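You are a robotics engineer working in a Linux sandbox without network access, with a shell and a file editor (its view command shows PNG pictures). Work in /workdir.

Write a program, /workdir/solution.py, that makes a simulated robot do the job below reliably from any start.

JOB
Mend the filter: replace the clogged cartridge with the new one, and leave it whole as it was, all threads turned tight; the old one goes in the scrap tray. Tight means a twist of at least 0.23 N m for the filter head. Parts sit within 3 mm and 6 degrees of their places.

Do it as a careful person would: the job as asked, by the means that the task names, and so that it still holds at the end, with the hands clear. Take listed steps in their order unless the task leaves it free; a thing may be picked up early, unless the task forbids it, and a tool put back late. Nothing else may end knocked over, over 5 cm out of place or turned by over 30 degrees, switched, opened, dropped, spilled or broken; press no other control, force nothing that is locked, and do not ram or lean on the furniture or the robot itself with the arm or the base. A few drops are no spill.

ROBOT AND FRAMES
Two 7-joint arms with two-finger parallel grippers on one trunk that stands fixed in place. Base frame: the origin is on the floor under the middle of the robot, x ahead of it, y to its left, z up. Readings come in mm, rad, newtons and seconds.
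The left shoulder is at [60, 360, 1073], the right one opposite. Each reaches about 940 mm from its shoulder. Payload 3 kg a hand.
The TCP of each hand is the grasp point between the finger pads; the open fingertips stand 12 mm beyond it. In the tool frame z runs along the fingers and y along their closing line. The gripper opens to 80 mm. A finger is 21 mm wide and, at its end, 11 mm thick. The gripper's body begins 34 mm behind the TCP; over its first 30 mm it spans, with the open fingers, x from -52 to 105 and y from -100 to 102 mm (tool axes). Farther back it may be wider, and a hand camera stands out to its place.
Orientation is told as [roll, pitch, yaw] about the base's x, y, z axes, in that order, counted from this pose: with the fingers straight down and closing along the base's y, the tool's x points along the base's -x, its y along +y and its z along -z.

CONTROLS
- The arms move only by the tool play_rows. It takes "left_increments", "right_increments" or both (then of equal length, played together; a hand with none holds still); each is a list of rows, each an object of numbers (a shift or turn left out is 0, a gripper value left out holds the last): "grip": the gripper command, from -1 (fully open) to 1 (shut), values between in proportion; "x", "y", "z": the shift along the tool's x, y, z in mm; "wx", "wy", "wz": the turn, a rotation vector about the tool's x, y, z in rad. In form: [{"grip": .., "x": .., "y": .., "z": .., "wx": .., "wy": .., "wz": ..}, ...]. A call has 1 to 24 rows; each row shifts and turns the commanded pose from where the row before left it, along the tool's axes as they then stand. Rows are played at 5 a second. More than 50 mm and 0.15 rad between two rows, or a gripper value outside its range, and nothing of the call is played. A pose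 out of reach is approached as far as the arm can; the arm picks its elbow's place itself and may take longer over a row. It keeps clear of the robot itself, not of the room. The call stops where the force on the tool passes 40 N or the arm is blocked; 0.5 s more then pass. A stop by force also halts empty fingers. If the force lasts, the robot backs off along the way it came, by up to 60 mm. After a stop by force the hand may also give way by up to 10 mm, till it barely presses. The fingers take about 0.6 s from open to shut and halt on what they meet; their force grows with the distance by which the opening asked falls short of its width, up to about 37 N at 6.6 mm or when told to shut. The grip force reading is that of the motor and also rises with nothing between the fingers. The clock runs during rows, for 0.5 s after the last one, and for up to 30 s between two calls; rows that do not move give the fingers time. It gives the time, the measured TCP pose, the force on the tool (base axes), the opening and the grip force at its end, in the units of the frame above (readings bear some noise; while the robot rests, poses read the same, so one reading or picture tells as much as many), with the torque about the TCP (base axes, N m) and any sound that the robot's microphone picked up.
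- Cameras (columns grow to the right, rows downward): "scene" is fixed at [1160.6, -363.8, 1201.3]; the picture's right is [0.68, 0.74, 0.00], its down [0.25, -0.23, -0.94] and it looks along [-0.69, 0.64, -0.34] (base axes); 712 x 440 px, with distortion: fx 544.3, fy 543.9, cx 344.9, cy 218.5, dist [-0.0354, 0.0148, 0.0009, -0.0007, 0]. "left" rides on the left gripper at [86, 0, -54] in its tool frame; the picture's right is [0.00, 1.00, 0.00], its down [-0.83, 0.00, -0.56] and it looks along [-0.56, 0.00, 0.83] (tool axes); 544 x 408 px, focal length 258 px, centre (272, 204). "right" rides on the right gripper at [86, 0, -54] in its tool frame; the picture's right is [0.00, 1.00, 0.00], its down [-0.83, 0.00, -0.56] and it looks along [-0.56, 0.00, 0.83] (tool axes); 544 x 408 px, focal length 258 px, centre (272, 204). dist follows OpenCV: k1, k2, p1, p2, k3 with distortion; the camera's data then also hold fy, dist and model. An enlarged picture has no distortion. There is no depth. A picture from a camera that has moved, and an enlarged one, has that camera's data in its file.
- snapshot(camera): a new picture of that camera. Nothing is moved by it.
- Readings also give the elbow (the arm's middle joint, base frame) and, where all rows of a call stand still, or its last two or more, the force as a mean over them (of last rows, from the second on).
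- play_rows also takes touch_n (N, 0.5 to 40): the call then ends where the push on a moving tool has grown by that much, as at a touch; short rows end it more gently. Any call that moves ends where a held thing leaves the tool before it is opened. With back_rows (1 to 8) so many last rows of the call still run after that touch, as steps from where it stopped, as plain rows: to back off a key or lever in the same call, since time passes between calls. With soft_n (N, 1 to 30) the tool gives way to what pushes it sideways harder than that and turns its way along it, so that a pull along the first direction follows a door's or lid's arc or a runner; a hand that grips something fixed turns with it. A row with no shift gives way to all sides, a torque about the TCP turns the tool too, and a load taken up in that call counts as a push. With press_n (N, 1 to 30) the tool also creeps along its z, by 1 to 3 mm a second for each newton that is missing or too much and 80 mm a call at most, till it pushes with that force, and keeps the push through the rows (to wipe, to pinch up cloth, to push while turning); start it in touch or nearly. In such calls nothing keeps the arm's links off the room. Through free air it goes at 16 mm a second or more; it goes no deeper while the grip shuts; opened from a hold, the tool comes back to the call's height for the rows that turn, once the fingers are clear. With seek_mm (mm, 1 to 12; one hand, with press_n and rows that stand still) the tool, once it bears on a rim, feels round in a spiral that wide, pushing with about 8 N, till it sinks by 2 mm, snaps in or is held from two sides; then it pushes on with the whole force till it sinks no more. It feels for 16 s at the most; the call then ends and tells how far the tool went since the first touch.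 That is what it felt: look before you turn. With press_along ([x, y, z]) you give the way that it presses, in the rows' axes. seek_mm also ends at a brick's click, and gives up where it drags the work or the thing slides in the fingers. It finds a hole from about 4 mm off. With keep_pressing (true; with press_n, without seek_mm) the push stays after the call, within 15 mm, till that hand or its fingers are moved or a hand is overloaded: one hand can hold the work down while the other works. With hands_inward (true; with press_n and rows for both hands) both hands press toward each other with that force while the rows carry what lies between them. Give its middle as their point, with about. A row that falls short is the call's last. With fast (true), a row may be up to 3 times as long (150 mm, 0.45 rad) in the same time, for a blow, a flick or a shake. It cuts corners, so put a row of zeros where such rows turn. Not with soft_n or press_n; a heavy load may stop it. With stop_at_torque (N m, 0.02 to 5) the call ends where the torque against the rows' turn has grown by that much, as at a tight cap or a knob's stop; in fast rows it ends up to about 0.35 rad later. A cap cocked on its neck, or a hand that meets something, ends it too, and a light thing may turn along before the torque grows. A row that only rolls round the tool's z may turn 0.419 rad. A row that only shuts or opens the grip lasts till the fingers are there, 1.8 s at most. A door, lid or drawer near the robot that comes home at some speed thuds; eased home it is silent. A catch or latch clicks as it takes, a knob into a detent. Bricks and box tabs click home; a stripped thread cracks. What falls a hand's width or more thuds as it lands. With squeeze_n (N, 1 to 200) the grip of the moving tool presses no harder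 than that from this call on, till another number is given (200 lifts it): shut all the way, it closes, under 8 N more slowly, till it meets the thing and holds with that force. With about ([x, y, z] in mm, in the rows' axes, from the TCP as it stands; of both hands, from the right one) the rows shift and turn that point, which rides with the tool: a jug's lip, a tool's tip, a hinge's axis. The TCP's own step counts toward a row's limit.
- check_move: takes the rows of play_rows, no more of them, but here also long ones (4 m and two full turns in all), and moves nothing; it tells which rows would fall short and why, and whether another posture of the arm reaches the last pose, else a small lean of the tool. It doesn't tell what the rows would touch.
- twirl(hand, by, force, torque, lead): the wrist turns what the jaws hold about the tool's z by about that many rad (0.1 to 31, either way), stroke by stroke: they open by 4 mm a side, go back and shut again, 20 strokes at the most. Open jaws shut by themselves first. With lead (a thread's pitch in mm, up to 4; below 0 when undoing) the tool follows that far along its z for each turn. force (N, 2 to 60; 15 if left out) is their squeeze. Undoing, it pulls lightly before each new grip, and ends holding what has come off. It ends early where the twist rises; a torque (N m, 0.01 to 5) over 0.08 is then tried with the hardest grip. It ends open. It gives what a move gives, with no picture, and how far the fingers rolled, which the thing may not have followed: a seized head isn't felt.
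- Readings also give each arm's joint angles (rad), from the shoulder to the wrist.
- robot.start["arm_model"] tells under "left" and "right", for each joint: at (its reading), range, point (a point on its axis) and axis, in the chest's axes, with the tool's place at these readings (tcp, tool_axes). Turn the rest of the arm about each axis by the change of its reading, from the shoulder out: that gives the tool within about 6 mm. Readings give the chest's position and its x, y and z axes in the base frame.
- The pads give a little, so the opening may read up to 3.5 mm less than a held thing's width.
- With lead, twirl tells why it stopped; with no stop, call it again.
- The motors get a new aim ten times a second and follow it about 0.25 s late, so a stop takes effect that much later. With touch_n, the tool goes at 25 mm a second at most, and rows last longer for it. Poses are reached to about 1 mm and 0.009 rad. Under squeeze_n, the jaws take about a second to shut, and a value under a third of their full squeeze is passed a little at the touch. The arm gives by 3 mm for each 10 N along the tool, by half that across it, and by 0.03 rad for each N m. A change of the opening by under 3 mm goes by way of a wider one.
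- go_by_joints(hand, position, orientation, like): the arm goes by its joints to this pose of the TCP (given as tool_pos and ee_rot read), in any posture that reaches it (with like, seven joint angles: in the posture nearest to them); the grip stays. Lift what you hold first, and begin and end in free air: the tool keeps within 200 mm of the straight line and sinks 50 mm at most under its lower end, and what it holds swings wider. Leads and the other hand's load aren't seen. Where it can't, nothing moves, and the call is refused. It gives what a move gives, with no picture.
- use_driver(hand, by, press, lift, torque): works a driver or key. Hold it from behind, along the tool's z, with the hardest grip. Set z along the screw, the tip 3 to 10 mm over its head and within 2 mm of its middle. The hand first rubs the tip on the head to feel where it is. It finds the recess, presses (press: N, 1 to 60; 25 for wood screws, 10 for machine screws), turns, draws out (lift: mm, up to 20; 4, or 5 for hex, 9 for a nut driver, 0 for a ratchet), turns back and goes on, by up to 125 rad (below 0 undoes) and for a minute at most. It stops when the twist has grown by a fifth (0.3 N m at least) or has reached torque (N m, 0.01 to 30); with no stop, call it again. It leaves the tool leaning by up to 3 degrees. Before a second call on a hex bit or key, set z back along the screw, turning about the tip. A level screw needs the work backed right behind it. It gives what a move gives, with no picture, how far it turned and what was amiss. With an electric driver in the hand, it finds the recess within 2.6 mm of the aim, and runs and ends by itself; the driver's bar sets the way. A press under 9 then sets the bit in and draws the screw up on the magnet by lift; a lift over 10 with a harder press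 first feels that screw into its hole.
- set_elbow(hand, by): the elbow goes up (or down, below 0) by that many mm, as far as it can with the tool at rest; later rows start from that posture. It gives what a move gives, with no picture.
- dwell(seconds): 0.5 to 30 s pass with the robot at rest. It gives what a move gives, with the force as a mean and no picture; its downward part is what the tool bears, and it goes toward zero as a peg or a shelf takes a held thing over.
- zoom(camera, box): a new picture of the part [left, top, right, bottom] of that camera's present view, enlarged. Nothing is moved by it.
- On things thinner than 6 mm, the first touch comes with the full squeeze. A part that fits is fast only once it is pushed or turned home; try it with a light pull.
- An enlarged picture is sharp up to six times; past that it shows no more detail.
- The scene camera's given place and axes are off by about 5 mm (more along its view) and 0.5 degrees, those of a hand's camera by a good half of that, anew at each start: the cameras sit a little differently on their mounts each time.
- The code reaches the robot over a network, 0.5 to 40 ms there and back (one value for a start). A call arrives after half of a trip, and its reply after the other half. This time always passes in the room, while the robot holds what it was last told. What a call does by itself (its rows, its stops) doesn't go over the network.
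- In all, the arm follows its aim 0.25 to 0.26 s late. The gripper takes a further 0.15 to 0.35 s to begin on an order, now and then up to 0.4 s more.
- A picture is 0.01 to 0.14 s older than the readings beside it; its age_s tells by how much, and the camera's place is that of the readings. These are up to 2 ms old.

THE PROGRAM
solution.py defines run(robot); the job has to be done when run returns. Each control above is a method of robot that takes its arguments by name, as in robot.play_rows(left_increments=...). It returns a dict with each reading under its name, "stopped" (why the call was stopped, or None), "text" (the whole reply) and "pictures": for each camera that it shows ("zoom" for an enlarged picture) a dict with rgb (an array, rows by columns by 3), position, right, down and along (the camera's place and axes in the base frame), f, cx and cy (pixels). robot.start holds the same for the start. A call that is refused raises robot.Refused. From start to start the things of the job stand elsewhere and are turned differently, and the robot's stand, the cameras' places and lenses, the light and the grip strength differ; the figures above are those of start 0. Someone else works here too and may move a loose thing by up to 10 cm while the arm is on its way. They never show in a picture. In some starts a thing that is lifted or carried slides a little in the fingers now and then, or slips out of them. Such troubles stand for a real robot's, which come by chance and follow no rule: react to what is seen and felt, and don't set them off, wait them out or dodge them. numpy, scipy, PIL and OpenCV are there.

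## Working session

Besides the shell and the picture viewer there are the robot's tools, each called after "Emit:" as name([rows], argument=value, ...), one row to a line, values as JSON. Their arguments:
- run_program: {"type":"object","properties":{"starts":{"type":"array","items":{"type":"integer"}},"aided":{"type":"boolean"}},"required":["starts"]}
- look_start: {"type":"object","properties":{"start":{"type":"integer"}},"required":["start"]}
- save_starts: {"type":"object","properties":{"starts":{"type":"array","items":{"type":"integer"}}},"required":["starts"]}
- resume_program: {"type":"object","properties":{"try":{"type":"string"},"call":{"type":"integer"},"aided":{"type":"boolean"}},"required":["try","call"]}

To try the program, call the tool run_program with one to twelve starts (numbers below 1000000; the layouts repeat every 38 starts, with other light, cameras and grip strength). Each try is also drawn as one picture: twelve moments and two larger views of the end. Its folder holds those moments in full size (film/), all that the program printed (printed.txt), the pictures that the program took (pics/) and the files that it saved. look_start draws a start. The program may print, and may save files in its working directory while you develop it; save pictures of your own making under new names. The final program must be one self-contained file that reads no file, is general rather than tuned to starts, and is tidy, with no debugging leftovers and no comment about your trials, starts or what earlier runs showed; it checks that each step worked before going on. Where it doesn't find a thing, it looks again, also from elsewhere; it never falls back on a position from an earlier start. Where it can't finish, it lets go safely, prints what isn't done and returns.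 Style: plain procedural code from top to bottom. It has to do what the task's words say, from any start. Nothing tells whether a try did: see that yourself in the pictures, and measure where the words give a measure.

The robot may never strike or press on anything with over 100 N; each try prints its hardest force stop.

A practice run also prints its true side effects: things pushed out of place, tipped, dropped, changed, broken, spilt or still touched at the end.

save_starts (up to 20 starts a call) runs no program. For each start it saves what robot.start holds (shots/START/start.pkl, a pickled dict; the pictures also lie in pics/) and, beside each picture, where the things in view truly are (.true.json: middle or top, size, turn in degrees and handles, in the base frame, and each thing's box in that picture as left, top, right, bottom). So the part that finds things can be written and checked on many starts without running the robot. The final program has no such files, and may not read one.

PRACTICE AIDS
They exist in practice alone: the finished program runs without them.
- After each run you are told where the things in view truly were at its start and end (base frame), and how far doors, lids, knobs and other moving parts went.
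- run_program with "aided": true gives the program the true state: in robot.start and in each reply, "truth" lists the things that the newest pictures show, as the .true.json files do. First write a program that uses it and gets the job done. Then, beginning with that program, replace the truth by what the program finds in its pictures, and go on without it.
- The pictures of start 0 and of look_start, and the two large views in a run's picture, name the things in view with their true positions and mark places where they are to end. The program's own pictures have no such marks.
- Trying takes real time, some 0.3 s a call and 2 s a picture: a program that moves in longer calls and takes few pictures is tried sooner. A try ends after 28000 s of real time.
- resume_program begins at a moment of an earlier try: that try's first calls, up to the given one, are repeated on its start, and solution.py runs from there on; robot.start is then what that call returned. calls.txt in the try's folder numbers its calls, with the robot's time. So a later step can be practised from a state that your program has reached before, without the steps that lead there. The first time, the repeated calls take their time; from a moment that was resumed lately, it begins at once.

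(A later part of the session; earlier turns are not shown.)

```bash
cd /workdir && cat src/head.py src/parts.py src/vis.py
```

```text
"""Replace the clogged cartridge of a shower filter.

The filter is carried to the counter's edge, where one hand can hold the bowl from the front while
the other turns the head from above. Lengths are in mm and angles in rad, in the base frame.
"""
from itertools import product

import cv2
import numpy as np
from scipy.ndimage import binary_erosion, map_coordinates, maximum_filter1d
from scipy.optimize import least_squares
from scipy.spatial.distance import cdist
from scipy.spatial.transform import Rotation


class Trouble(Exception):
    """A step did not go as it should."""


class Lost(Trouble):
    """A part is nowhere to be seen."""


class Slip(Trouble):
    """A part has left the fingers."""


# ---------------------------------------------------------------- geometry

UP = np.array([0.0, 0.0, 1.0])
FINGERS_DOWN = np.diag([-1.0, 1.0, -1.0])


def wrap(angle, period=2 * np.pi):
    return (angle + period / 2) % period - period / 2


def turn(vector):
    return Rotation.from_rotvec(vector).as_matrix()


def at(place, z):
    return np.array([place[0], place[1], z], float)


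def level(angle):
    return np.array([np.cos(angle), np.sin(angle), 0.0])


def azimuth(vector):
    return np.arctan2(vector[1], vector[0])


def apart(a, b):
    return np.linalg.norm((a - b)[..., :2], axis=-1)


def tilt(R):
    return np.arccos(np.clip(R[2, 2], -1, 1))


def upright(yaw):
    return turn(yaw * UP)


def lying(yaw, roll=0.0, tipped=np.pi / 2):
    """Axes tipped over toward yaw, with x level but for the roll."""
    return upright(yaw) @ turn([0, tipped, 0]) @ upright(np.pi / 2 + roll)


def righted(R, left):
    """Tipped axes raised by the shortest way until this much tilt is left."""
    return turn((left - tilt(R)) * level(azimuth(R[:, 2]) + np.pi / 2)) @ R


def attitude(yaw, lean=0.0):
    """The tool pointing down, leaning toward yaw, with its camera on the side away from yaw."""
    return upright(yaw) @ turn([0, -lean, 0]) @ FINGERS_DOWN


def heading(R):
    return np.arctan2(-R[0, 1], R[1, 1])


def rings(steps, count=40):
    """Points round the z axis for each (z, radius)."""
    return np.array([radius * level(a) + z * UP for z, radius in steps for a in np.arange(count) * 2 * np.pi / count])


def block(x, y, z, step):
    axes = [np.linspace(low, high, int(np.ceil((high - low) / step)) + 1) for low, high in (x, y, z)]
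    return np.stack(np.meshgrid(*axes), -1).reshape(-1, 3)


# ---------------------------------------------------------------- the parts

# A part's pose is its middle and its axes: z up when it stands, x along the pipe or the tray.
# The middle of the head, and of the whole filter, is that of the cross pipe.
TITLES = {"filter": "filter", "head": "filter head", "bowl": "bowl", "old": "clogged cartridge",
          "new": "new cartridge", "tray": "scrap tray"}
STANDS = {"filter": 121, "head": 56, "bowl": 39, "old": 50, "new": 50, "tray": 12.5}
BOWL_FLOOR = 5
TRAY_FLOOR = 4
THREAD_PITCH = 3
THREAD_DEPTH = 8
THREAD_SHORTFALL = 0.06
TIGHT, TIGHTEST = 0.35, 0.46

# The room that a part takes, as balls (x, y, z, radius).
CARTRIDGE = [(0, 0, z, 21) for z in (-29, 0, 29)]
HEAD = [(0, 0, -27, 29), (-22, 0, 0, 12), (0, 0, 0, 12), (22, 0, 0, 12)]
TRAY = [(x, y, 8.5, 4) for x in np.linspace(-67, 67, 12) for y in np.linspace(-47, 47, 9)
        if abs(x) > 66 or abs(y) > 46] + [(x, 0, -48, 40) for x in (-25, 25)]
BALLS = {"filter": HEAD + [(0, 0, -60, 28), (0, 0, -93, 28)], "head": HEAD,
         "bowl": [(0, 0, -11, 28), (0, 0, 11, 28)], "old": CARTRIDGE, "new": CARTRIDGE, "tray": TRAY}

# How the parts look: a hue, convex shapes with a stretch of z that lacks the hue, and the middles
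# of the patches of that hue with their radius. The bowl's blue is close to the cloth's: it is
# searched for by a narrow range of hue, and outlined by one with some to spare.
BRASS, OLIVE, GREEN = (36, 51), (47, 66), (125, 165)
PIPE_ENDS = [rings([(side * 24.6, 10.5), (side * 34, 10.5)])[:, ::-1] for side in (1, -1)]
TRAY_SHAPE = np.vstack([rings([(-12, 6), (12.5, 8)]) + [x, y, 0] for x in (-62, 62) for y in (-42, 42)])
LOOKS = {
    "pipe": dict(hue=BRASS, shapes=PIPE_ENDS, patches=[(-29, 0, 0), (29, 0, 0)], radius=9),
    "pipe end": dict(hue=BRASS, shapes=PIPE_ENDS[:1], patches=[(32, 0, 0)], radius=11),
    "bowl": dict(hue=(190, 209), spare=5, shapes=[rings([(-39, 25), (-35, 27.5), (25, 27.7), (39, 25.7)])],
                 bare=(-8, 22), patches=[(0, 0, -25), (0, 0, 30)], radius=27),
    "new": dict(hue=GREEN, shapes=[rings([(-50, 21), (50, 21)])], bare=(-44, 44),
                patches=[(0, 0, -47), (0, 0, 47)], radius=18),
    "old": dict(hue=(21, 66), shapes=[rings([(-50, 20.8), (50, 20.8)])],
                patches=[(0, 0, -30), (0, 0, 0), (0, 0, 30)], radius=24),
    "new cap": dict(hue=GREEN, shapes=[rings([(43, 21), (50, 21)])], patches=[(0, 0, 47)], radius=20),
    "old cap": dict(hue=OLIVE, shapes=[rings([(44, 20.8), (50, 20.8)])], patches=[(0, 0, 47)], radius=20),
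    "tray": dict(hue=(-5, 20), shapes=[TRAY_SHAPE], patches=[(-22, 0, 0), (22, 0, 0)], radius=42),
}

# The ways a part may rest: its look, its height over what it stands on, its attitudes, how far the
# height and the tilt may differ from these, and the share of the outline that makes it certain.
HALF_TURN = np.arange(12) * np.pi / 12
ANY_YAW = [upright(yaw) for yaw in HALF_TURN]
ON_ITS_SIDE = [lying(yaw) for yaw in HALF_TURN]
EITHER_WAY = [lying(yaw + flip) for yaw in HALF_TURN for flip in (0, np.pi)]
ROLLED = [lying(yaw, roll) for yaw in HALF_TURN for roll in (0, -0.55, 0.55)]
ON_A_PIPE_END = ("pipe end", 34, [lying(0, np.pi / 2)], 1, 0.02, 0.7)
RESTS = {
    "filter": [("pipe", 121, ANY_YAW, 0.1, 0.005, 0.58), ("pipe", 29, ROLLED, 2, 0.15, 0.55), ON_A_PIPE_END],
    "head": [("pipe", 56, ANY_YAW, 0.1, 0.005, 0.58), ("pipe", 129, ANY_YAW, 2, 0.02, 0.58),
             ("pipe", 12, [lying(yaw, 0, 2.29) for yaw in HALF_TURN], 1, 0.02, 0.55), ON_A_PIPE_END],
    "bowl": [("bowl", 39, [upright(0)], 0.1, 0.002, 0.42), ("bowl", 28, EITHER_WAY, 2, 0.1, 0.55)],
    "old": [("old cap", 50, [upright(0)], 0.1, 0.002, 0.68), ("old", 21, ON_ITS_SIDE, 0.2, 0.01, 0.65),
            ("old", 29, ON_ITS_SIDE, 4, 0.15, 0.73)],
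    "new": [("new cap", 50, [upright(0)], 0.1, 0.002, 0.68), ("new", 21, ON_ITS_SIDE, 0.2, 0.01, 0.55),
            ("new", 29, ON_ITS_SIDE, 4, 0.15, 0.63)],
    "tray": [("tray", 12.5, ANY_YAW, 0.1, 0.002, 0.55)],
}

# How a fallen part is taken: the places along its axis, the opening to come with and its width there.
FALLEN = {"filter": ((-62, -35, -85), 80, 56), "head": ((-38, -30), 80, 58), "bowl": ((20, 0, -20), 80, 55),
          "old": ((0, 20, 39), 56, 41.5), "new": ((0, 20, 39), 56, 41.5)}


# ---------------------------------------------------------------- seeing

def prepare(picture, name):
    """A picture with its colours balanced against the pale counter."""
    rgb = cv2.GaussianBlur(picture["rgb"].astype(np.float32), (0, 0), 0.6)
    focal, centre = picture["f"], np.array([picture["cx"], picture["cy"]])
    if "dist" in picture:
        lens = np.array([[focal, 0, centre[0]], [0, focal, centre[1]], [0, 0, 1]])
        rgb = cv2.undistort(rgb, lens, np.array(picture["dist"], float))
    darkest = rgb.min(2)
    pale = (darkest >= np.percentile(darkest, 60)) & (rgb.max(2) < 252)
    white = np.median(rgb[pale], 0) if pale.any() else np.float32(255)
    return dict(name=name, hsv=cv2.cvtColor(rgb / white, cv2.COLOR_RGB2HSV), focal=focal, centre=centre - 0.5,
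                place=np.array(picture["position"], float),
                axes=np.column_stack([picture[k] for k in ("right", "down", "along")]))


def project(view, points, mount):
    """Pixels of the points, and pixels to the mm there. mount corrects the camera's place and axes."""
    local = ((points - view["place"]) @ view["axes"] - mount[:3]) @ turn(mount[3:])
    scale = view["focal"] / np.maximum(local[..., 2], 1)
    return view["centre"] + local[..., :2] * scale[..., None], scale


def in_frame(view, pixels):
    return ((pixels > 1) & (pixels < np.array(view["hsv"].shape[1::-1]) - 2)).all(-1)


def colour_mask(view, look, spare=0):
    hue, saturation, value = cv2.split(view["hsv"])
    low, high = LOOKS[look]["hue"]
    mask = ((hue - low) % 360 < high + spare - low) & (saturation > 0.33) & (value > 0.08)
    return mask.astype(np.float32)


def patchiness(view, sums, points, radius, mount):
    """How much more of the colour lies at each point than around it."""
    pixels, scale = project(view, points, mount)
    limit = np.array(sums.shape[::-1]) - 1

    def box(half):
        half = np.maximum(half * scale, 1)[:, None]
        (x0, y0), (x1, y1) = (np.clip(np.rint(pixels + 0.5 + s * half), 0, limit).astype(int).T for s in (-1, 1))
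        return sums[y1, x1] - sums[y0, x1] - sums[y1, x0] + sums[y0, x0], (x1 - x0) * (y1 - y0) + 1.0

    (core, core_area), (near, near_area), (far, far_area) = (box(k * radius) for k in (0.7, 1.1, 1.7))
    return np.maximum(core / core_area - (far - near) / (far_area - near_area + 1), 0) * in_frame(view, pixels)


def guesses(st, views, look, heights, attitudes, middle, span):
    """The likeliest few poses within span of middle, each with its score."""
    radius = LOOKS[look]["radius"]
    grid = block(*[(m - span, m + span) for m in middle[:2]], (0, 0), radius / 2.5)
    sums = [cv2.integral(colour_mask(view, look)) for view in views]
    found = []
    for z in heights:
        for R in attitudes:
            score = sum(np.sqrt(patchiness(view, s, grid + z * UP + R @ patch, radius, st["mount"][view["name"]]))
                        for view, s in zip(views, sums) for patch in LOOKS[look]["patches"])
            for _ in range(3):
                best = score.argmax()
                found.append((score[best] / len(LOOKS[look]["patches"]), grid[best] + z * UP, R))
                score[apart(grid, grid[best]) < 3 * radius] = 0
    return sorted((guess for guess in found if guess[0] > 0.2), key=lambda guess: -guess[0])[:6]


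def outline(view, look, shape, p, R, mount):
    """Points along the coloured stretches of the shape's outline, each with the outward way in the picture."""
    pixels, _ = project(view, p + shape @ R.T, mount)
    first = cv2.convexHull(pixels.astype(np.float32), returnPoints=False)[:, 0]
    second = np.roll(first, -1)
    sides = pixels[second] - pixels[first]
    ends = np.cumsum(np.r_[0, np.linalg.norm(sides, axis=1)])
    count = 160 // len(LOOKS[look]["shapes"])
    index, share = np.divmod(np.interp((np.arange(count) + 0.5) * ends[-1] / count, ends, np.arange(len(ends))), 1)
    index = index.astype(int)
    points = shape[first[index]] * (1 - share[:, None]) + shape[second[index]] * share[:, None]
    outward = sides[index][:, ::-1] * [1, -1] / np.diff(ends)[index, None]
    low, high = LOOKS[look].get("bare", (0, 0))
    coloured = (points[:, 2] <= low) | (points[:, 2] >= high)
    if look == "pipe":
        # The pipe's end face mirrors what lies before it, so the rim toward the camera is left out.
        facing = np.clip((view["place"] - p) @ R[:, 0], shape[:, 0].min(), shape[:, 0].max())
        coloured = abs(points[:, 0] - facing) > 0.01
    return points[coloured], outward[coloured]


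def trace(view, mask, look, p, R, mount, reach):
    """Points of the look's outline, each with the nearest edge of the colour across the outline."""
    outlines = [outline(view, look, shape, p, R, mount) for shape in LOOKS[look]["shapes"]]
    points, outward = map(np.vstack, zip(*outlines))
    pixels, scale = project(view, p + points @ R.T, mount)
    offsets = np.linspace(-1, 1, 33) * np.maximum(reach * scale, 2.0)[:, None]
    probes = pixels[:, None] + offsets[..., None] * outward[:, None]
    inside = map_coordinates(mask, [probes[..., 1], probes[..., 0]], order=1, mode="nearest") - 0.5
    falls = (inside[:, :-1] > 0) & (inside[:, 1:] <= 0)
    rows, nearest = np.arange(len(points)), np.where(falls, abs(offsets[:, :-1]), np.inf).argmin(1)
    seen = falls[rows, nearest] & in_frame(view, pixels)
    before, after = inside[rows, nearest], inside[rows, nearest + 1]
    part = (before / np.maximum(before - after, 1e-6))[:, None]
    edges = probes[rows, nearest] * (1 - part) + probes[rows, nearest + 1] * part
    return points[seen], outward[seen], edges[seen], seen.mean() if len(seen) else 0.0


def fit(st, views, look, p, R, slack, calibrate=False):
    """Lay the shape's outline on the pictures. slack says how far the pose may be off (mm and rad).

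    Returns the pose and the share of the outline that was found. With calibrate, the views are all
    from one camera, whose mount is corrected along with the pose.
    """
    masks = [cv2.GaussianBlur(colour_mask(view, look, LOOKS[look].get("spare", 0)), (0, 0), 0.8) for view in views]
    slack = np.r_[slack, [2.5, 2.5, 5, 0.006, 0.006, 0.006] if calibrate else []]
    x = np.zeros(len(slack))

    def unpack(x):
        change = x * slack
        mounts = [change[6:] if calibrate else st["mount"][view["name"]] for view in views]
        return p + change[:3], turn(change[3:6]) @ R, mounts

    def misfit(x, traces, reach):
        q, Q, mounts = unpack(x)
        terms = [x]
        for view, mount, (points, outward, edges, _) in zip(views, mounts, traces):
            pixels, scale = project(view, q + points @ Q.T, mount)
            error = ((pixels - edges) * outward).sum(1) / np.maximum(scale, 1)
            terms.append(np.arctan(error * 3 / reach) * reach / 3)
        return np.concatenate(terms)

    for reach in np.geomspace(6 + LOOKS[look]["radius"] / 2, 1.2, 7):
        q, Q, mounts = unpack(x)
        traces = [trace(view, mask, look, q, Q, mount, reach) for view, mask, mount in zip(views, masks, mounts)]
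        x = least_squares(misfit, x, args=(traces, reach), max_nfev=6).x
    q, Q, mounts = unpack(x)
    if calibrate:
        st["mount"][views[0]["name"]] = mounts[0]
    return q, Q, np.mean([t[3] for t in traces])
```

Emit:
run_program(starts=[168,174,176,177,178,179,180,181,182,183,184,185], aided=true)

```text
start 168: the program ran to its end; ended at 652 s after 345 calls; force stops 0; side effects: none; picture: runs/042_start168/film.png
truly, at the start (base frame, mm): filter bowl middle [641.0, 243.0, 819.0], turned -57.0 degrees; new cartridge middle [728.0, 307.0, 830.0], turned 141.0 degrees; filter head middle [641.0, 243.0, 879.0], turned -57.0 degrees; tray top [722.0, 105.0, 784.0], turned -101.0 degrees; scrap tray middle [722.0, 105.0, 792.0], turned -101.0 degrees
truly, at the end (base frame, mm): filter bowl middle [640.0, 244.0, 819.0], turned -57.0 degrees; filter head middle [640.0, 244.0, 879.0], turned -57.0 degrees; clogged cartridge middle [720.0, 106.0, 834.0], turned -67.0 degrees; tray top [722.0, 105.0, 784.0], turned -101.0 degrees
truly, parts that move: right upper drawer slides from 0 (shut) to 410 (open) mm: 0 at the start, 0 to 0 on the way, 0 at the end; counter cupboard door turns from 0 (shut) to 105 (open) degrees: 0 at the start, 0 to 0 on the way, 0 at the end

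start 174: the program ran to its end; ended at 666 s after 341 calls; force stops 0; side effects: none; picture: runs/042_start174/film.png
truly, at the start (base frame, mm): filter bowl middle [712.0, 133.0, 819.0], turned -91.0 degrees; new cartridge middle [886.0, 141.0, 830.0], turned -40.0 degrees; filter head middle [712.0, 133.0, 879.0], turned -91.0 degrees; tray top [807.0, -61.0, 784.0], turned -95.0 degrees; scrap tray middle [807.0, -61.0, 792.0], turned -95.0 degrees
truly, at the end (base frame, mm): filter bowl middle [711.0, 134.0, 819.0], turned -90.0 degrees; filter head middle [711.0, 134.0, 879.0], turned -91.0 degrees; clogged cartridge middle [808.0, -61.0, 834.0], turned -90.0 degrees; tray top [807.0, -61.0, 784.0], turned -95.0 degrees
truly, parts that move: right upper drawer slides from 0 (shut) to 410 (open) mm: 0 at the start, 0 to 0 on the way, 0 at the end; counter cupboard door turns from 0 (shut) to 105 (open) degrees: 0 at the start, 0 to 0 on the way, 0 at the end

start 176: the program ran to its end; ended at 780 s after 411 calls; force stops 0; side effects: none; picture: runs/042_start176/film.png
truly, at the start (base frame, mm): filter bowl middle [703.0, 142.0, 819.0], turned -107.0 degrees; new cartridge middle [547.0, 39.0, 830.0], turned 36.0 degrees; filter head middle [703.0, 142.0, 879.0], turned -107.0 degrees; tray top [677.0, -22.0, 784.0], turned -140.0 degrees; scrap tray middle [677.0, -22.0, 792.0], turned -140.0 degrees; lid middle [830.0, 300.0, 828.0], turned -90.0 degrees; body butter jar middle [830.0, 300.0, 805.0], turned -90.0 degrees
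truly, at the end (base frame, mm): filter bowl middle [705.0, 142.0, 819.0], turned -113.0 degrees; new cartridge middle [705.0, 143.0, 835.0], turned 34.0 degrees; filter head middle [705.0, 142.0, 879.0], turned -107.0 degrees; clogged cartridge middle [675.0, -22.0, 834.0], turned -113.0 degrees; tray top [677.0, -22.0, 784.0], turned -140.0 degrees
truly, parts that move: right upper drawer slides from 0 (shut) to 410 (open) mm: 0 at the start, 0 to 0 on the way, 0 at the end; counter cupboard door turns from 0 (shut) to 105 (open) degrees: 0 at the start, 0 to 0 on the way, 0 at the end
Trouble: a part slipped out of the fingers

start 177: the program ran to its end; ended at 852 s after 452 calls; force stops 0; side effects: none; picture: runs/042_start177/film.png
truly, at the start (base frame, mm): filter bowl middle [819.0, 208.0, 819.0], turned -52.0 degrees; new cartridge middle [719.0, 121.0, 830.0], turned 3.0 degrees; filter head middle [819.0, 208.0, 879.0], turned -52.0 degrees; tray top [766.0, -8.0, 784.0], turned -22.0 degrees; scrap tray middle [766.0, -8.0, 792.0], turned -22.0 degrees
truly, at the end (base frame, mm): filter bowl middle [820.0, 210.0, 819.0], turned -52.0 degrees; filter head middle [820.0, 210.0, 879.0], turned -52.0 degrees; clogged cartridge middle [764.0, -8.0, 834.0], turned 1.0 degrees; tray top [766.0, -8.0, 784.0], turned -22.0 degrees
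truly, parts that move: right upper drawer slides from 0 (shut) to 410 (open) mm: 0 at the start, 0 to 0 on the way, 0 at the end; counter cupboard door turns from 0 (shut) to 105 (open) degrees: 0 at the start, 0 to 0 on the way, 0 at the end

start 178: the program ran to its end; ended at 684 s after 352 calls; force stops 0; side effects: none; picture: runs/042_start178/film.png
truly, at the start (base frame, mm): filter bowl middle [771.0, 93.0, 819.0], turned -64.0 degrees; new cartridge middle [671.0, 78.0, 830.0], turned 23.0 degrees; filter head middle [771.0, 93.0, 879.0], turned -64.0 degrees; tray top [765.0, -29.0, 784.0], turned 11.0 degrees
truly, at the end (base frame, mm): filter bowl middle [770.0, 93.0, 819.0], turned -65.0 degrees; filter head middle [770.0, 93.0, 879.0], turned -64.0 degrees; clogged cartridge middle [762.0, -31.0, 834.0], turned -68.0 degrees; tray top [765.0, -29.0, 784.0], turned 11.0 degrees
truly, parts that move: right upper drawer slides from 0 (shut) to 410 (open) mm: 0 at the start, 0 to 0 on the way, 0 at the end; counter cupboard door turns from 0 (shut) to 105 (open) degrees: 0 at the start, 0 to 0 on the way, 0 at the end

start 179: the program ran to its end; ended at 787 s after 410 calls; force stops 0; side effects: none; picture: runs/042_start179/film.png
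truly, at the start (base frame, mm): filter bowl middle [755.0, 102.0, 819.0], turned -96.0 degrees; new cartridge middle [762.0, 191.0, 830.0], turned 40.0 degrees; filter head middle [755.0, 102.0, 879.0], turned -96.0 degrees; tray top [710.0, -15.0, 784.0], turned 0.0 degrees; scrap tray middle [710.0, -15.0, 792.0], turned 0.0 degrees
truly, at the end (base frame, mm): filter bowl middle [756.0, 102.0, 819.0], turned -93.0 degrees; new cartridge middle [755.0, 102.0, 835.0], turned 36.0 degrees; filter head middle [756.0, 102.0, 879.0], turned -96.0 degrees; clogged cartridge middle [710.0, -16.0, 834.0], turned -88.0 degrees; tray top [710.0, -15.0, 784.0], turned 0.0 degrees
truly, parts that move: counter cupboard door turns from 0 (shut) to 105 (open) degrees: 0 at the start, 0 to 0 on the way, 0 at the end
Trouble: a part slipped out of the fingers

start 180: the program ran to its end; ended at 717 s after 382 calls; force stops 0; side effects: none; picture: runs/042_start180/film.png
truly, at the start (base frame, mm): filter bowl middle [785.0, 93.0, 819.0], turned -110.0 degrees; new cartridge middle [679.0, 135.0, 830.0], turned 87.0 degrees; filter head middle [785.0, 93.0, 879.0], turned -110.0 degrees; tray top [710.0, -65.0, 784.0], turned 0.0 degrees; scrap tray middle [710.0, -65.0, 792.0], turned 0.0 degrees; lid middle [930.0, 400.0, 828.0], turned -90.0 degrees; body butter jar middle [930.0, 400.0, 805.0], turned -90.0 degrees
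truly, at the end (base frame, mm): filter bowl middle [786.0, 93.0, 819.0], turned -111.0 degrees; filter head middle [786.0, 93.0, 879.0], turned -109.0 degrees; clogged cartridge middle [708.0, -65.0, 834.0], turned -113.0 degrees; tray top [710.0, -65.0, 784.0], turned 0.0 degrees
truly, parts that move: counter cupboard door turns from 0 (shut) to 105 (open) degrees: 0 at the start, 0 to 0 on the way, 0 at the end; right upper drawer slides from 0 (shut) to 410 (open) mm: 0 at the start, 0 to 0 on the way, 0 at the end

start 181: the program ran to its end; ended at 686 s after 356 calls; force stops 0; side effects: none; picture: runs/042_start181/film.png
truly, at the start (base frame, mm): filter bowl middle [646.0, -1.0, 819.0], turned -65.0 degrees; new cartridge middle [557.0, 76.0, 830.0], turned 167.0 degrees; filter head middle [646.0, -1.0, 879.0], turned -65.0 degrees; tray top [630.0, -148.0, 784.0], turned -158.0 degrees; lid middle [830.0, 250.0, 828.0], turned -90.0 degrees; scrap tray middle [630.0, -148.0, 792.0], turned -158.0 degrees; body butter jar middle [830.0, 250.0, 805.0], turned -90.0 degrees; hairbrush middle [910.0, 129.0, 800.0], turned 172.0 degrees; toothbrush middle [890.0, 360.0, 788.0], turned 8.0 degrees
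truly, at the end (base frame, mm): filter bowl middle [648.0, -2.0, 819.0], turned -65.0 degrees; filter head middle [648.0, -2.0, 879.0], turned -65.0 degrees; clogged cartridge middle [628.0, -148.0, 834.0], turned -67.0 degrees; tray top [630.0, -148.0, 784.0], turned -158.0 degrees
truly, parts that move: right upper drawer slides from 0 (shut) to 410 (open) mm: 0 at the start, 0 to 0 on the way, 0 at the end; counter cupboard door turns from 0 (shut) to 105 (open) degrees: 0 at the start, 0 to 0 on the way, 0 at the end

start 182: the program ran to its end; ended at 749 s after 396 calls; force stops 0; side effects: none; picture: runs/042_start182/film.png
truly, at the start (base frame, mm): filter bowl middle [761.0, 127.0, 819.0], turned -69.0 degrees; new cartridge middle [733.0, 237.0, 830.0], turned -102.0 degrees; filter head middle [761.0, 127.0, 879.0], turned -69.0 degrees; tray top [760.0, -65.0, 784.0], turned 0.0 degrees; scrap tray middle [760.0, -65.0, 792.0], turned 0.0 degrees
truly, at the end (base frame, mm): filter bowl middle [761.0, 127.0, 819.0], turned -70.0 degrees; new cartridge middle [761.0, 126.0, 835.0], turned -103.0 degrees; filter head middle [761.0, 127.0, 879.0], turned -70.0 degrees; clogged cartridge middle [759.0, -66.0, 834.0], turned -68.0 degrees; tray top [760.0, -65.0, 784.0], turned 0.0 degrees
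truly, parts that move: counter cupboard door turns from 0 (shut) to 105 (open) degrees: 0 at the start, 0 to 0 on the way, 0 at the end; right upper drawer slides from 0 (shut) to 410 (open) mm: 0 at the start, 0 to 0 on the way, 0 at the end
Trouble: the filter head isn't felt where it was seen

start 183: the program ran to its end; ended at 685 s after 360 calls; force stops 0; side effects: none; picture: runs/042_start183/film.png
truly, at the start (base frame, mm): filter bowl middle [692.0, 124.0, 819.0], turned -137.0 degrees; new cartridge middle [638.0, 30.0, 830.0], turned -39.0 degrees; filter head middle [692.0, 124.0, 879.0], turned -137.0 degrees; tray top [660.0, -115.0, 784.0], turned 0.0 degrees; scrap tray middle [660.0, -115.0, 792.0], turned 0.0 degrees
truly, at the end (base frame, mm): filter bowl middle [692.0, 124.0, 819.0], turned -136.0 degrees; filter head middle [692.0, 124.0, 879.0], turned -137.0 degrees; clogged cartridge middle [659.0, -115.0, 834.0], turned -134.0 degrees; tray top [660.0, -115.0, 784.0], turned 0.0 degrees
truly, parts that move: right upper drawer slides from 0 (shut) to 410 (open) mm: 0 at the start, 0 to 0 on the way, 0 at the end; counter cupboard door turns from 0 (shut) to 105 (open) degrees: 0 at the start, 0 to 0 on the way, 0 at the end

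start 184: the program ran to its end; ended at 836 s after 465 calls; force stops 1, the hardest at 40 N; side effects: none; picture: runs/042_start184/film.png
truly, at the start (base frame, mm): filter bowl middle [687.0, 168.0, 819.0], turned -95.0 degrees; new cartridge middle [824.0, 110.0, 830.0], turned -101.0 degrees; filter head middle [687.0, 168.0, 879.0], turned -95.0 degrees; tray top [661.0, -5.0, 784.0], turned -170.0 degrees; scrap tray middle [661.0, -5.0, 792.0], turned -170.0 degrees
truly, at the end (base frame, mm): filter bowl middle [688.0, 169.0, 819.0], turned -94.0 degrees; filter head middle [688.0, 169.0, 879.0], turned -94.0 degrees; clogged cartridge middle [661.0, -5.0, 834.0], turned -96.0 degrees; tray top [661.0, -5.0, 784.0], turned -170.0 degrees
truly, parts that move: right upper drawer slides from 0 (shut) to 410 (open) mm: 0 at the start, 0 to 0 on the way, 0 at the end; counter cupboard door turns from 0 (shut) to 105 (open) degrees: 0 at the start, 0 to 0 on the way, 0 at the end
Trouble: the filter head isn't felt where it was seen
Trouble: a part slipped out of the fingers

start 185: the program ran to its end; ended at 681 s after 348 calls; force stops 0; side effects: none; picture: runs/042_start185/film.png
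truly, at the start (base frame, mm): filter bowl middle [771.0, 205.0, 819.0], turned -81.0 degrees; new cartridge middle [762.0, 86.0, 830.0], turned 63.0 degrees; filter head middle [771.0, 205.0, 879.0], turned -81.0 degrees; tray top [647.0, 80.0, 784.0], turned -84.0 degrees; scrap tray middle [647.0, 80.0, 792.0], turned -84.0 degrees
truly, at the end (base frame, mm): filter bowl middle [771.0, 206.0, 819.0], turned -83.0 degrees; filter head middle [771.0, 206.0, 879.0], turned -81.0 degrees; clogged cartridge middle [645.0, 81.0, 834.0], turned -67.0 degrees; tray top [647.0, 80.0, 784.0], turned -84.0 degrees
truly, parts that move: right upper drawer slides from 0 (shut) to 410 (open) mm: 0 at the start, 0 to 0 on the way, 0 at the end; counter cupboard door turns from 0 (shut) to 105 (open) degrees: 0 at the start, 0 to 0 on the way, 0 at the end
```

```bash
cd /workdir && cat src/motion.py src/find.py
```

```text
# ---------------------------------------------------------------- moving

SIDE = {"left": 1, "right": -1}
OTHER = {"left": "right", "right": "left"}
REACH, FULL_REACH = 706, 713
WRIST_RANGE = 2.5
TRAVEL_HEIGHT = 195
STILL = [{}] * 2

# Postures, as joint angles of either arm: at rest, holding from the front and turning from above.
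ELBOW_UP = [0, -0.7, 0, 2.55, 0, 1.3, 0]
ELBOW_IN = [1.5, 0.2, -0.45, 2.72, -2.03, 1.23, -3.31]
ELBOW_OUT = [-0.15, 0.5, 0.85, 1.9, -0.45, 1.05, -0.5]


def pose(st, hand):
    angles = Rotation.from_euler("xyz", st["now"][hand + "_ee_rot"])
    return np.array(st["now"][hand + "_tool_pos"], float), angles.as_matrix() @ FINGERS_DOWN


def shoulder(st, hand):
    start = st["robot"].start
    return np.add(start["arm_model"][hand]["point"][0], start["chest position"])


def easy_yaw(st, hand, p):
    """The yaw at p that leaves the last joint in the middle of its range."""
    return azimuth(p - shoulder(st, hand)) - 0.78 * SIDE[hand]


def wrist_turn(st, hand, p, R):
    return wrap(heading(R) - easy_yaw(st, hand, p))


def wrist(st):
    return wrist_turn(st, st["out"], *pose(st, st["out"]))


def stretch(st, hand, p, R):
    """How far the arm must reach from its shoulder to its wrist."""
    line = p - 207 * R[:, 2] - shoulder(st, hand)
    along = line @ R[:, 2]
    return np.hypot(along, np.linalg.norm(line - along * R[:, 2]) - 88)


def path(st, hand, start, corners, R, step, angle=0.14):
    """Poses from start by the corners, turning to R the way that the wrist allows."""
    corners = np.array([start[0], *corners])
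    lengths = np.cumsum(np.r_[0, np.linalg.norm(np.diff(corners, axis=0), axis=1) + 1e-6])
    swing = (wrap(easy_yaw(st, hand, corners[-1]) - easy_yaw(st, hand, corners[0]))
             + wrist_turn(st, hand, corners[-1], R) - wrist_turn(st, hand, *start))
    rest = Rotation.from_matrix(start[1].T @ upright(-swing) @ R).as_rotvec()
    count = int(max(lengths[-1] / step, (abs(swing) + np.linalg.norm(rest)) / angle)) + 1
    return [(np.array([np.interp(share * lengths[-1], lengths, axis) for axis in corners.T]),
             upright(share * swing) @ start[1] @ turn(share * rest)) for share in np.linspace(0, 1, count + 1)]


def rows_along(poses):
    steps = [(*R.T @ (q - p), *Rotation.from_matrix(R.T @ Q).as_rotvec()) for (p, R), (q, Q) in zip(poses, poses[1:])]
    return [dict(zip(("x", "y", "z", "wx", "wy", "wz"), map(float, step))) for step in steps]


def in_hand(st):
    """The poses of the parts that are held."""
    p, R = pose(st, st["out"])
    return {name: (p + R @ q, R @ Q) for name, (q, Q) in st["held"].items()}


def play(st, hand, rows, **options):
    """Play the rows, up to the first that is out of reach. True if a touch or twist asked for ended them."""
    for first in range(0, len(rows), 24):
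        st["now"] = st["robot"].play_rows(**{hand + "_increments": rows[first:first + 24]}, **options)
        if st["held"]:
            st["things"].update(in_hand(st))
            if st["now"][st["out"] + "_opening"] < st["width"] - 8 or "left the tool" in (st["now"]["stopped"] or ""):
                st["held"] = {}
                raise Slip("a part slipped out of the fingers")
        if st["now"]["stopped"] and not options:
            raise Trouble(st["now"]["stopped"])
        if st["now"]["stopped"] or "out of reach" in st["now"]["text"]:
            return bool(st["now"]["stopped"])
    return False


def move(st, hand, p, R, step=40, **options):
    return play(st, hand, rows_along(path(st, hand, pose(st, hand), [p], R, step)) + STILL, **options)


def settle(st, hand, p, R, step=15):
    """Move until the tool is right at the pose."""
    for _ in range(4):
        move(st, hand, p, R, step)
        if np.linalg.norm(pose(st, hand)[0] - p) < 0.7:
            return
    if np.linalg.norm(pose(st, hand)[0] - p) > 3:
        raise Trouble("the hand doesn't get where it should be")


def rise(st, hand, by, step=15):
    p, R = pose(st, hand)
    move(st, hand, p + by * UP, R, step)


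def jaws(st, hand, opening):
    play(st, hand, [{"grip": float(np.clip(1 - opening / 40, -1, 1))}])


def fly(st, hand, p, R):
    """Take the empty hand to this pose, high over everything."""
    here, axes = pose(st, hand)
    high = st["counter"] + TRAVEL_HEIGHT
    if here[2] < high - 15:
        move(st, hand, at(here, high), axes)
    move(st, hand, at(p, max(high, p[2])), R)
    if p[2] < high - 1 and move(st, hand, p, R, 5, touch_n=8):
        raise Trouble("the hand met something on its way down")


def swing_to(st, hand, p, R, posture):
    """Take the empty hand to this pose by the joints, in the posture nearest to the one given."""
    angles = Rotation.from_matrix(R @ FINGERS_DOWN).as_euler("xyz").tolist()
    st["now"] = st["robot"].go_by_joints(hand=hand, position=list(map(float, p)), orientation=angles, like=posture)


def park(st):
    """Bring both hands clear of the counter."""
    if st["out"]:
        fly(st, st["out"], np.array([400, 360 * SIDE[st["out"]], st["counter"] + 340]), attitude(0))
        st["out"] = None
    if st["holder"]:
        swing_to(st, st["holder"], [400, 360 * SIDE[st["holder"]], st["counter"] + 340], attitude(0), ELBOW_UP)
        st["holder"] = None


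def use(st, hand):
    """Leave the counter to this hand alone."""
    if st["holder"] or st["out"] != hand:
        park(st)
    st["out"] = hand


# ---------------------------------------------------------------- finding things

def picture(st, camera):
    return prepare(st["robot"].snapshot(camera=camera)["pictures"][camera], camera)


def look_from(st, p, height, swing):
    """A picture from above p, or from as near there as the arm reaches."""
    hand = st["out"]
    p, R = at(p, st["counter"] + height), attitude(easy_yaw(st, hand, p) + swing * SIDE[hand])
    while stretch(st, hand, p, R) > REACH - 8:
        p -= 5 * level(azimuth(p - shoulder(st, hand)))
    fly(st, hand, p, R)
    return picture(st, hand)


def sample(st, view, image, points):
    """The image's values where the view shows these points; not a number outside it."""
    pixels, _ = project(view, points, st["mount"][view["name"]])
    return map_coordinates(image, pixels.T[::-1], order=1, cval=np.nan)


def nearest_hand(st, p, hands):
    return min(hands, key=lambda hand: apart(p, shoulder(st, hand)))


def floor_under(st, name, p):
    """The height of what a part at p stands on."""
    things = st["things"]
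    if name in ("old", "new") and "bowl" in things and apart(p, things["bowl"][0]) < 15:
        return st["counter"] + BOWL_FLOOR
    in_tray = name != "tray" and (abs((p - things["tray"][0]) @ things["tray"][1])[:2] < [60, 40]).all()
    return st["counter"] + TRAY_FLOOR * in_tray


def body_side(st, views, name, p, R, tipped):
    """The axes of a fallen part with this pipe: its body lies where the counter's plain top isn't seen."""
    body = rings([(z, radius) for z in range(-22, -STANDS[name], -6) for radius in (9, 18, 26)], 16)
    marks = [np.minimum(np.hypot(*np.gradient(view["hsv"][..., 2])) * 25, 1)
             + colour_mask(view, "bowl") * (name == "filter") for view in views]
    options = [R @ turn([angle, 0, 0]) for angle in np.arange(0, 2 * np.pi, 0.03)]
    return max(options, key=lambda Q: -10 * abs(tilt(Q) - tipped) + sum(
        np.nan_to_num(sample(st, view, mark, p + body @ Q.T)).mean() for view, mark in zip(views, marks)))


def sighting(st, views, name, span):
    """The part's pose where it was last seen, or else within span of there; None if it isn't seen.

    That a part rests in another way than it did is believed only from two views. Among other
    things, or where a closer look has missed it, more of its outline must show.
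    """
    last_p, last_R = st["things"][name]
    found = [(0, None, None, None)]

    def consider(rest, p, R, trust):
        look, height, attitudes, slack, lean, certain = rest
        p = at(p, floor_under(st, name, p) + height)
        p, R, share = fit(st, views, look, p, R, [10, 10, slack, lean, lean, 0.2])
        among_clutter = not trust and st["bare"] is not None and apart(st["bare"], p).min() > 45
        doubt = 0.17 * among_clutter + 0.1 * sum(apart(place, p) < 45 for place in st["missed"])
        found.append((share + trust * (apart(p, last_p) < 15) - certain - doubt, p, R, tilt(attitudes[0])))

    same = min(RESTS[name], key=lambda rest: abs(st["counter"] + rest[1] - last_p[2])
               + 50 * abs(tilt(rest[2][0]) - tilt(last_R)) + 30 * abs(abs(rest[2][0][2, 0]) - abs(last_R[2, 0])))
    consider(same, last_p, upright(azimuth(last_R[:, 0])) if tilt(same[2][0]) < 0.1 else last_R, 0.15)
    if span and found[-1][0] < 0.15:
        for rest in RESTS[name] if len(views) > 1 else [same]:
            for _, p, R in guesses(st, views, rest[0], [st["counter"] + rest[1]], rest[2], last_p, span):
                consider(rest, p, R, 0)
    _, p, R, tipped = max(found, key=lambda entry: entry[0])
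    if p is None:
        return None
    if name in ("filter", "head") and tipped > 1:
        return p, body_side(st, views, name, p, R, tipped)
    spin = azimuth((R.T @ last_R)[:, 0])
    return p, R @ upright(spin if name in ("bowl", "old", "new") else np.pi * round(spin / np.pi))


def locate(st, views, name, span=130):
    """Bring the part's pose up to date from these views. True if it was found."""
    found = sighting(st, views, name, span)
    if found:
        st["things"][name] = found
    return bool(found)


def in_sight(st):
    """The parts that are neither held nor hidden under the head."""
    hidden = ["bowl", *contents(st, "bowl")] if capped(st) else []
    return [name for name in st["things"] if name not in hidden and name not in st["held"]]


def notice_moves(st, views, names):
    """Check that these parts are still where they were, and follow any that has been moved.

    That a cartridge has left the bowl or the tray is believed only from the first view, the close one.
    A passing glance is easily misled, so each part is followed only once in this way.
    """
    for name in names:
        stowed = name in contents(st, "bowl") or name == "old" and binned(st)
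        if name not in st["followed"] and not any(sighting(st, [view], name, 0) for view in views):
            for view in views[:1] if stowed else views:
                found = sighting(st, [view], name, 110)
                if found and 15 < apart(found[0], st["things"][name][0]) < 115:
                    st["things"][name] = found
                    st["followed"].append(name)
                    break


def close_look(st, name):
    """Locate the part from where the hand stands, or else from another side. Gives the view that shows it."""
    hand = st["out"]
    view = picture(st, hand)
    if locate(st, [view], name):
        return view
    p, R = pose(st, hand)
    swing = wrist(st) - 1.3 * np.sign(wrist(st))
    view = look_from(st, st["things"][name][0], TRAVEL_HEIGHT, swing * SIDE[hand])
    if not locate(st, [view], name):
        st["missed"].append(st["things"][name][0])
        raise Trouble(f"the {TITLES[name]} isn't where it was")
    fly(st, hand, p, R)
    return view


def find(st, name):
    """Look at the part from above; if it isn't there, look from other sides and all along the counter."""
    last = st["things"][name][0]
    places = [(last, 215, 160), (last, 290, 300)]
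    places += [(np.array([st["edge"] + 70, y, 0]), 330, 600) for y in (0, -300, 300)]
    for number, (place, height, span) in enumerate(places):
        use(st, nearest_hand(st, place, st["calibrated"]))
        views = []
        for swing in (0.78, -0.8) if number % 2 == 0 else (-1.6, 2.0):
            views.append(look_from(st, place, height, swing))
            if locate(st, views, name, span if len(views) > 1 or len(RESTS[name]) == 1 else 0):
                return views
    raise Lost(f"the {TITLES[name]} is nowhere to be seen")


def first_sight(st):
    """Roughly where the counter's top and the three things are."""
    views = [prepare(shot, camera) for camera, shot in st["robot"].start["pictures"].items()]
    for y in (250, 50, -150, None):
        middle, span = np.array([750, 0, 0]), 500
        trays = guesses(st, views, "tray", np.arange(600, 1000, 15), ANY_YAW[::3], middle, span)
        counter = trays[0][1][2] - STANDS["tray"] if trays else 0
        bowls = guesses(st, views, "bowl", counter + np.arange(9, 70, 10), [upright(0)], middle, span)
        news = guesses(st, views, "new", counter + np.arange(20, 81, 10), [upright(0)], middle, span)
        if trays and bowls and news:
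            st["counter"] = np.median([counter, bowls[0][1][2] - STANDS["bowl"], news[0][1][2] - STANDS["new"]])
            for name, found in (("tray", trays), ("filter", bowls), ("new", news)):
                st["things"][name] = at(found[0][1], st["counter"] + STANDS[name]), found[0][2]
            return
        if y is not None:
            hand = "left" if y > 100 else "right"
            move(st, hand, np.array([480, y + 150 * SIDE[hand], 1200]), attitude(0))
            views += [picture(st, hand), picture(st, "scene")]
    raise Trouble("the filter, the new cartridge and the scrap tray can't all be seen")


def feel_counter(st, hand):
    """Touch the top of the filter's pipe with shut fingers, to learn the counter's height."""
    p = st["things"]["filter"][0] + 24 * UP
    yaw = azimuth(p - shoulder(st, hand))
    lean = next((lean for lean in np.arange(0, 0.8, 0.1) if stretch(st, hand, p, attitude(yaw, lean)) < REACH), 0.8)
    fly(st, hand, p + 50 * UP, attitude(yaw, lean))
    jaws(st, hand, 0)
    touched = move(st, hand, p - 20 * UP, attitude(yaw, lean), 2, touch_n=4)
    top = pose(st, hand)[0][2] - 12 - 5 * lean
    rise(st, hand, 50)
    jaws(st, hand, 80)
    if not touched:
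        raise Trouble("the filter isn't felt where it was seen")
    st["counter"] = top - 12 - STANDS["filter"]


def calibrate(st, hand):
    """Look at the filter's pipe from three sides, to learn how this hand's camera sits."""
    use(st, hand)
    for _ in range(5):
        st["mount"][hand] = np.zeros(6)
        middle = st["things"]["filter"][0]
        views = [look_from(st, middle, TRAVEL_HEIGHT, swing) for swing in (2.1, 0, -2.1)]
        found = guesses(st, views, "pipe", middle[2] + np.arange(-30, 31, 6), ANY_YAW, middle, 140)
        if not found:
            break
        p, R, share = fit(st, views, "pipe", *found[0][1:], [10, 10, 10, 0.005, 0.005, 0.2], calibrate=True)
        yaw = azimuth(st["things"]["filter"][1][:, 0])
        st["things"]["filter"] = p, upright(yaw + wrap(azimuth(R[:, 0]) - yaw, np.pi))
        if share < 0.58 or apart(p, middle) > 40:
            continue
        if not st["calibrated"]:
            st["counter"] = p[2] - STANDS["filter"]
            feel_counter(st, hand)
        p, R, share = fit(st, views, "pipe", at(p, st["counter"] + STANDS["filter"]), st["things"]["filter"][1],
                          [10, 10, 0.2, 0.005, 0.005, 0.2], calibrate=True)
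        if share > 0.58:
            st["things"]["filter"] = p, R
            st["calibrated"].append(hand)
            return views
    raise Trouble("the filter's head can't be made out")


def front_edge(st, view, p):
    """Where the pale counter begins, seen from above it near p."""
    xs = np.arange(p[0] - 330, p[0] + 40)
    points = np.array([(x, p[1] + y, st["counter"]) for y in range(-120, 121, 15) for x in xs])
    value = sample(st, view, view["hsv"][..., 2], points).reshape(-1, len(xs))
    rises = [np.nan_to_num(np.roll(value, -k, 1) - np.roll(value, k, 1))[:, 12:-12] for k in (2, 12)]
    sharp, broad = np.median(rises, 1)
    if (sharp + broad).max() < 0.3:
        raise Trouble("the counter's edge can't be made out")
    return xs[12:-12][(sharp + broad).argmax()]


def side_end(st, hand):
    """Where the counter ends on this hand's side, if that is within reach."""
    view, side = prepare(st["robot"].start["pictures"][hand], hand), SIDE[hand]
    ys = side * np.arange(max(side * p[1] for p, _ in st["things"].values()), 640, 2)
    points = np.array([(st["edge"] + x, y, st["counter"]) for x in range(15, 250, 10) for y in ys])
    value = sample(st, view, view["hsv"][..., 2], points).reshape(-1, len(ys))
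    low, middle = np.percentile(np.nan_to_num(value[:, :-6] - value[:, 6:]), [30, 50], axis=0)
    return next(iter(ys[6:][(low > 0.08) & (middle > 0.15)]), ys[-1])


def bare_places(st, views):
    """Places on the counter with nothing round them but parts of the job."""
    xs, ys = st["edge"] + np.arange(10, 450, 10), np.arange(-600, 601, 10)
    cells = np.array([(x, y, st["counter"]) for x in xs for y in ys])
    colours = [[sample(st, view, view["hsv"][..., k], cells) for k in (1, 2)] for view in views]
    bare = np.any([(saturation < 0.2) & (value > 0.55) for saturation, value in colours], 0)
    bare = (bare | (clearance(cells, obstacles(st, [])[1:]) < 25)) & (inland(st, cells) > 0)
    return cells[binary_erosion(bare.reshape(len(xs), -1), np.ones((7, 7)), border_value=1).ravel()]


def survey(st):
    """Learn the counter and where everything stands on it."""
    if not st["calibrated"]:
        first_sight(st)
        for hand in SIDE:
            st["out"] = hand
            park(st)
        st["views"] = calibrate(st, nearest_hand(st, st["things"]["filter"][0], SIDE))
    use(st, st["calibrated"][0])
    place = st["things"]["filter"][0] - [25, 0, 0]
    for _ in range(2):
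        st["views"].append(look_from(st, place, 280, -0.8))
        st["edge"] = front_edge(st, st["views"][-1], place)
        place = np.array([st["edge"] + 50, np.clip(place[1], -80, 80), 0])
    st["views"] += find(st, "new") + find(st, "tray")
    park(st)
    scene = picture(st, "scene")
    if fit(st, [scene], "tray", *st["things"]["tray"], np.full(6, 1e-3), calibrate=True)[2] < 0.5:
        st["mount"]["scene"] = np.zeros(6)
    st["ends"] = side_end(st, "right"), side_end(st, "left")
    st["bare"] = bare_places(st, st["views"] + [scene])
```

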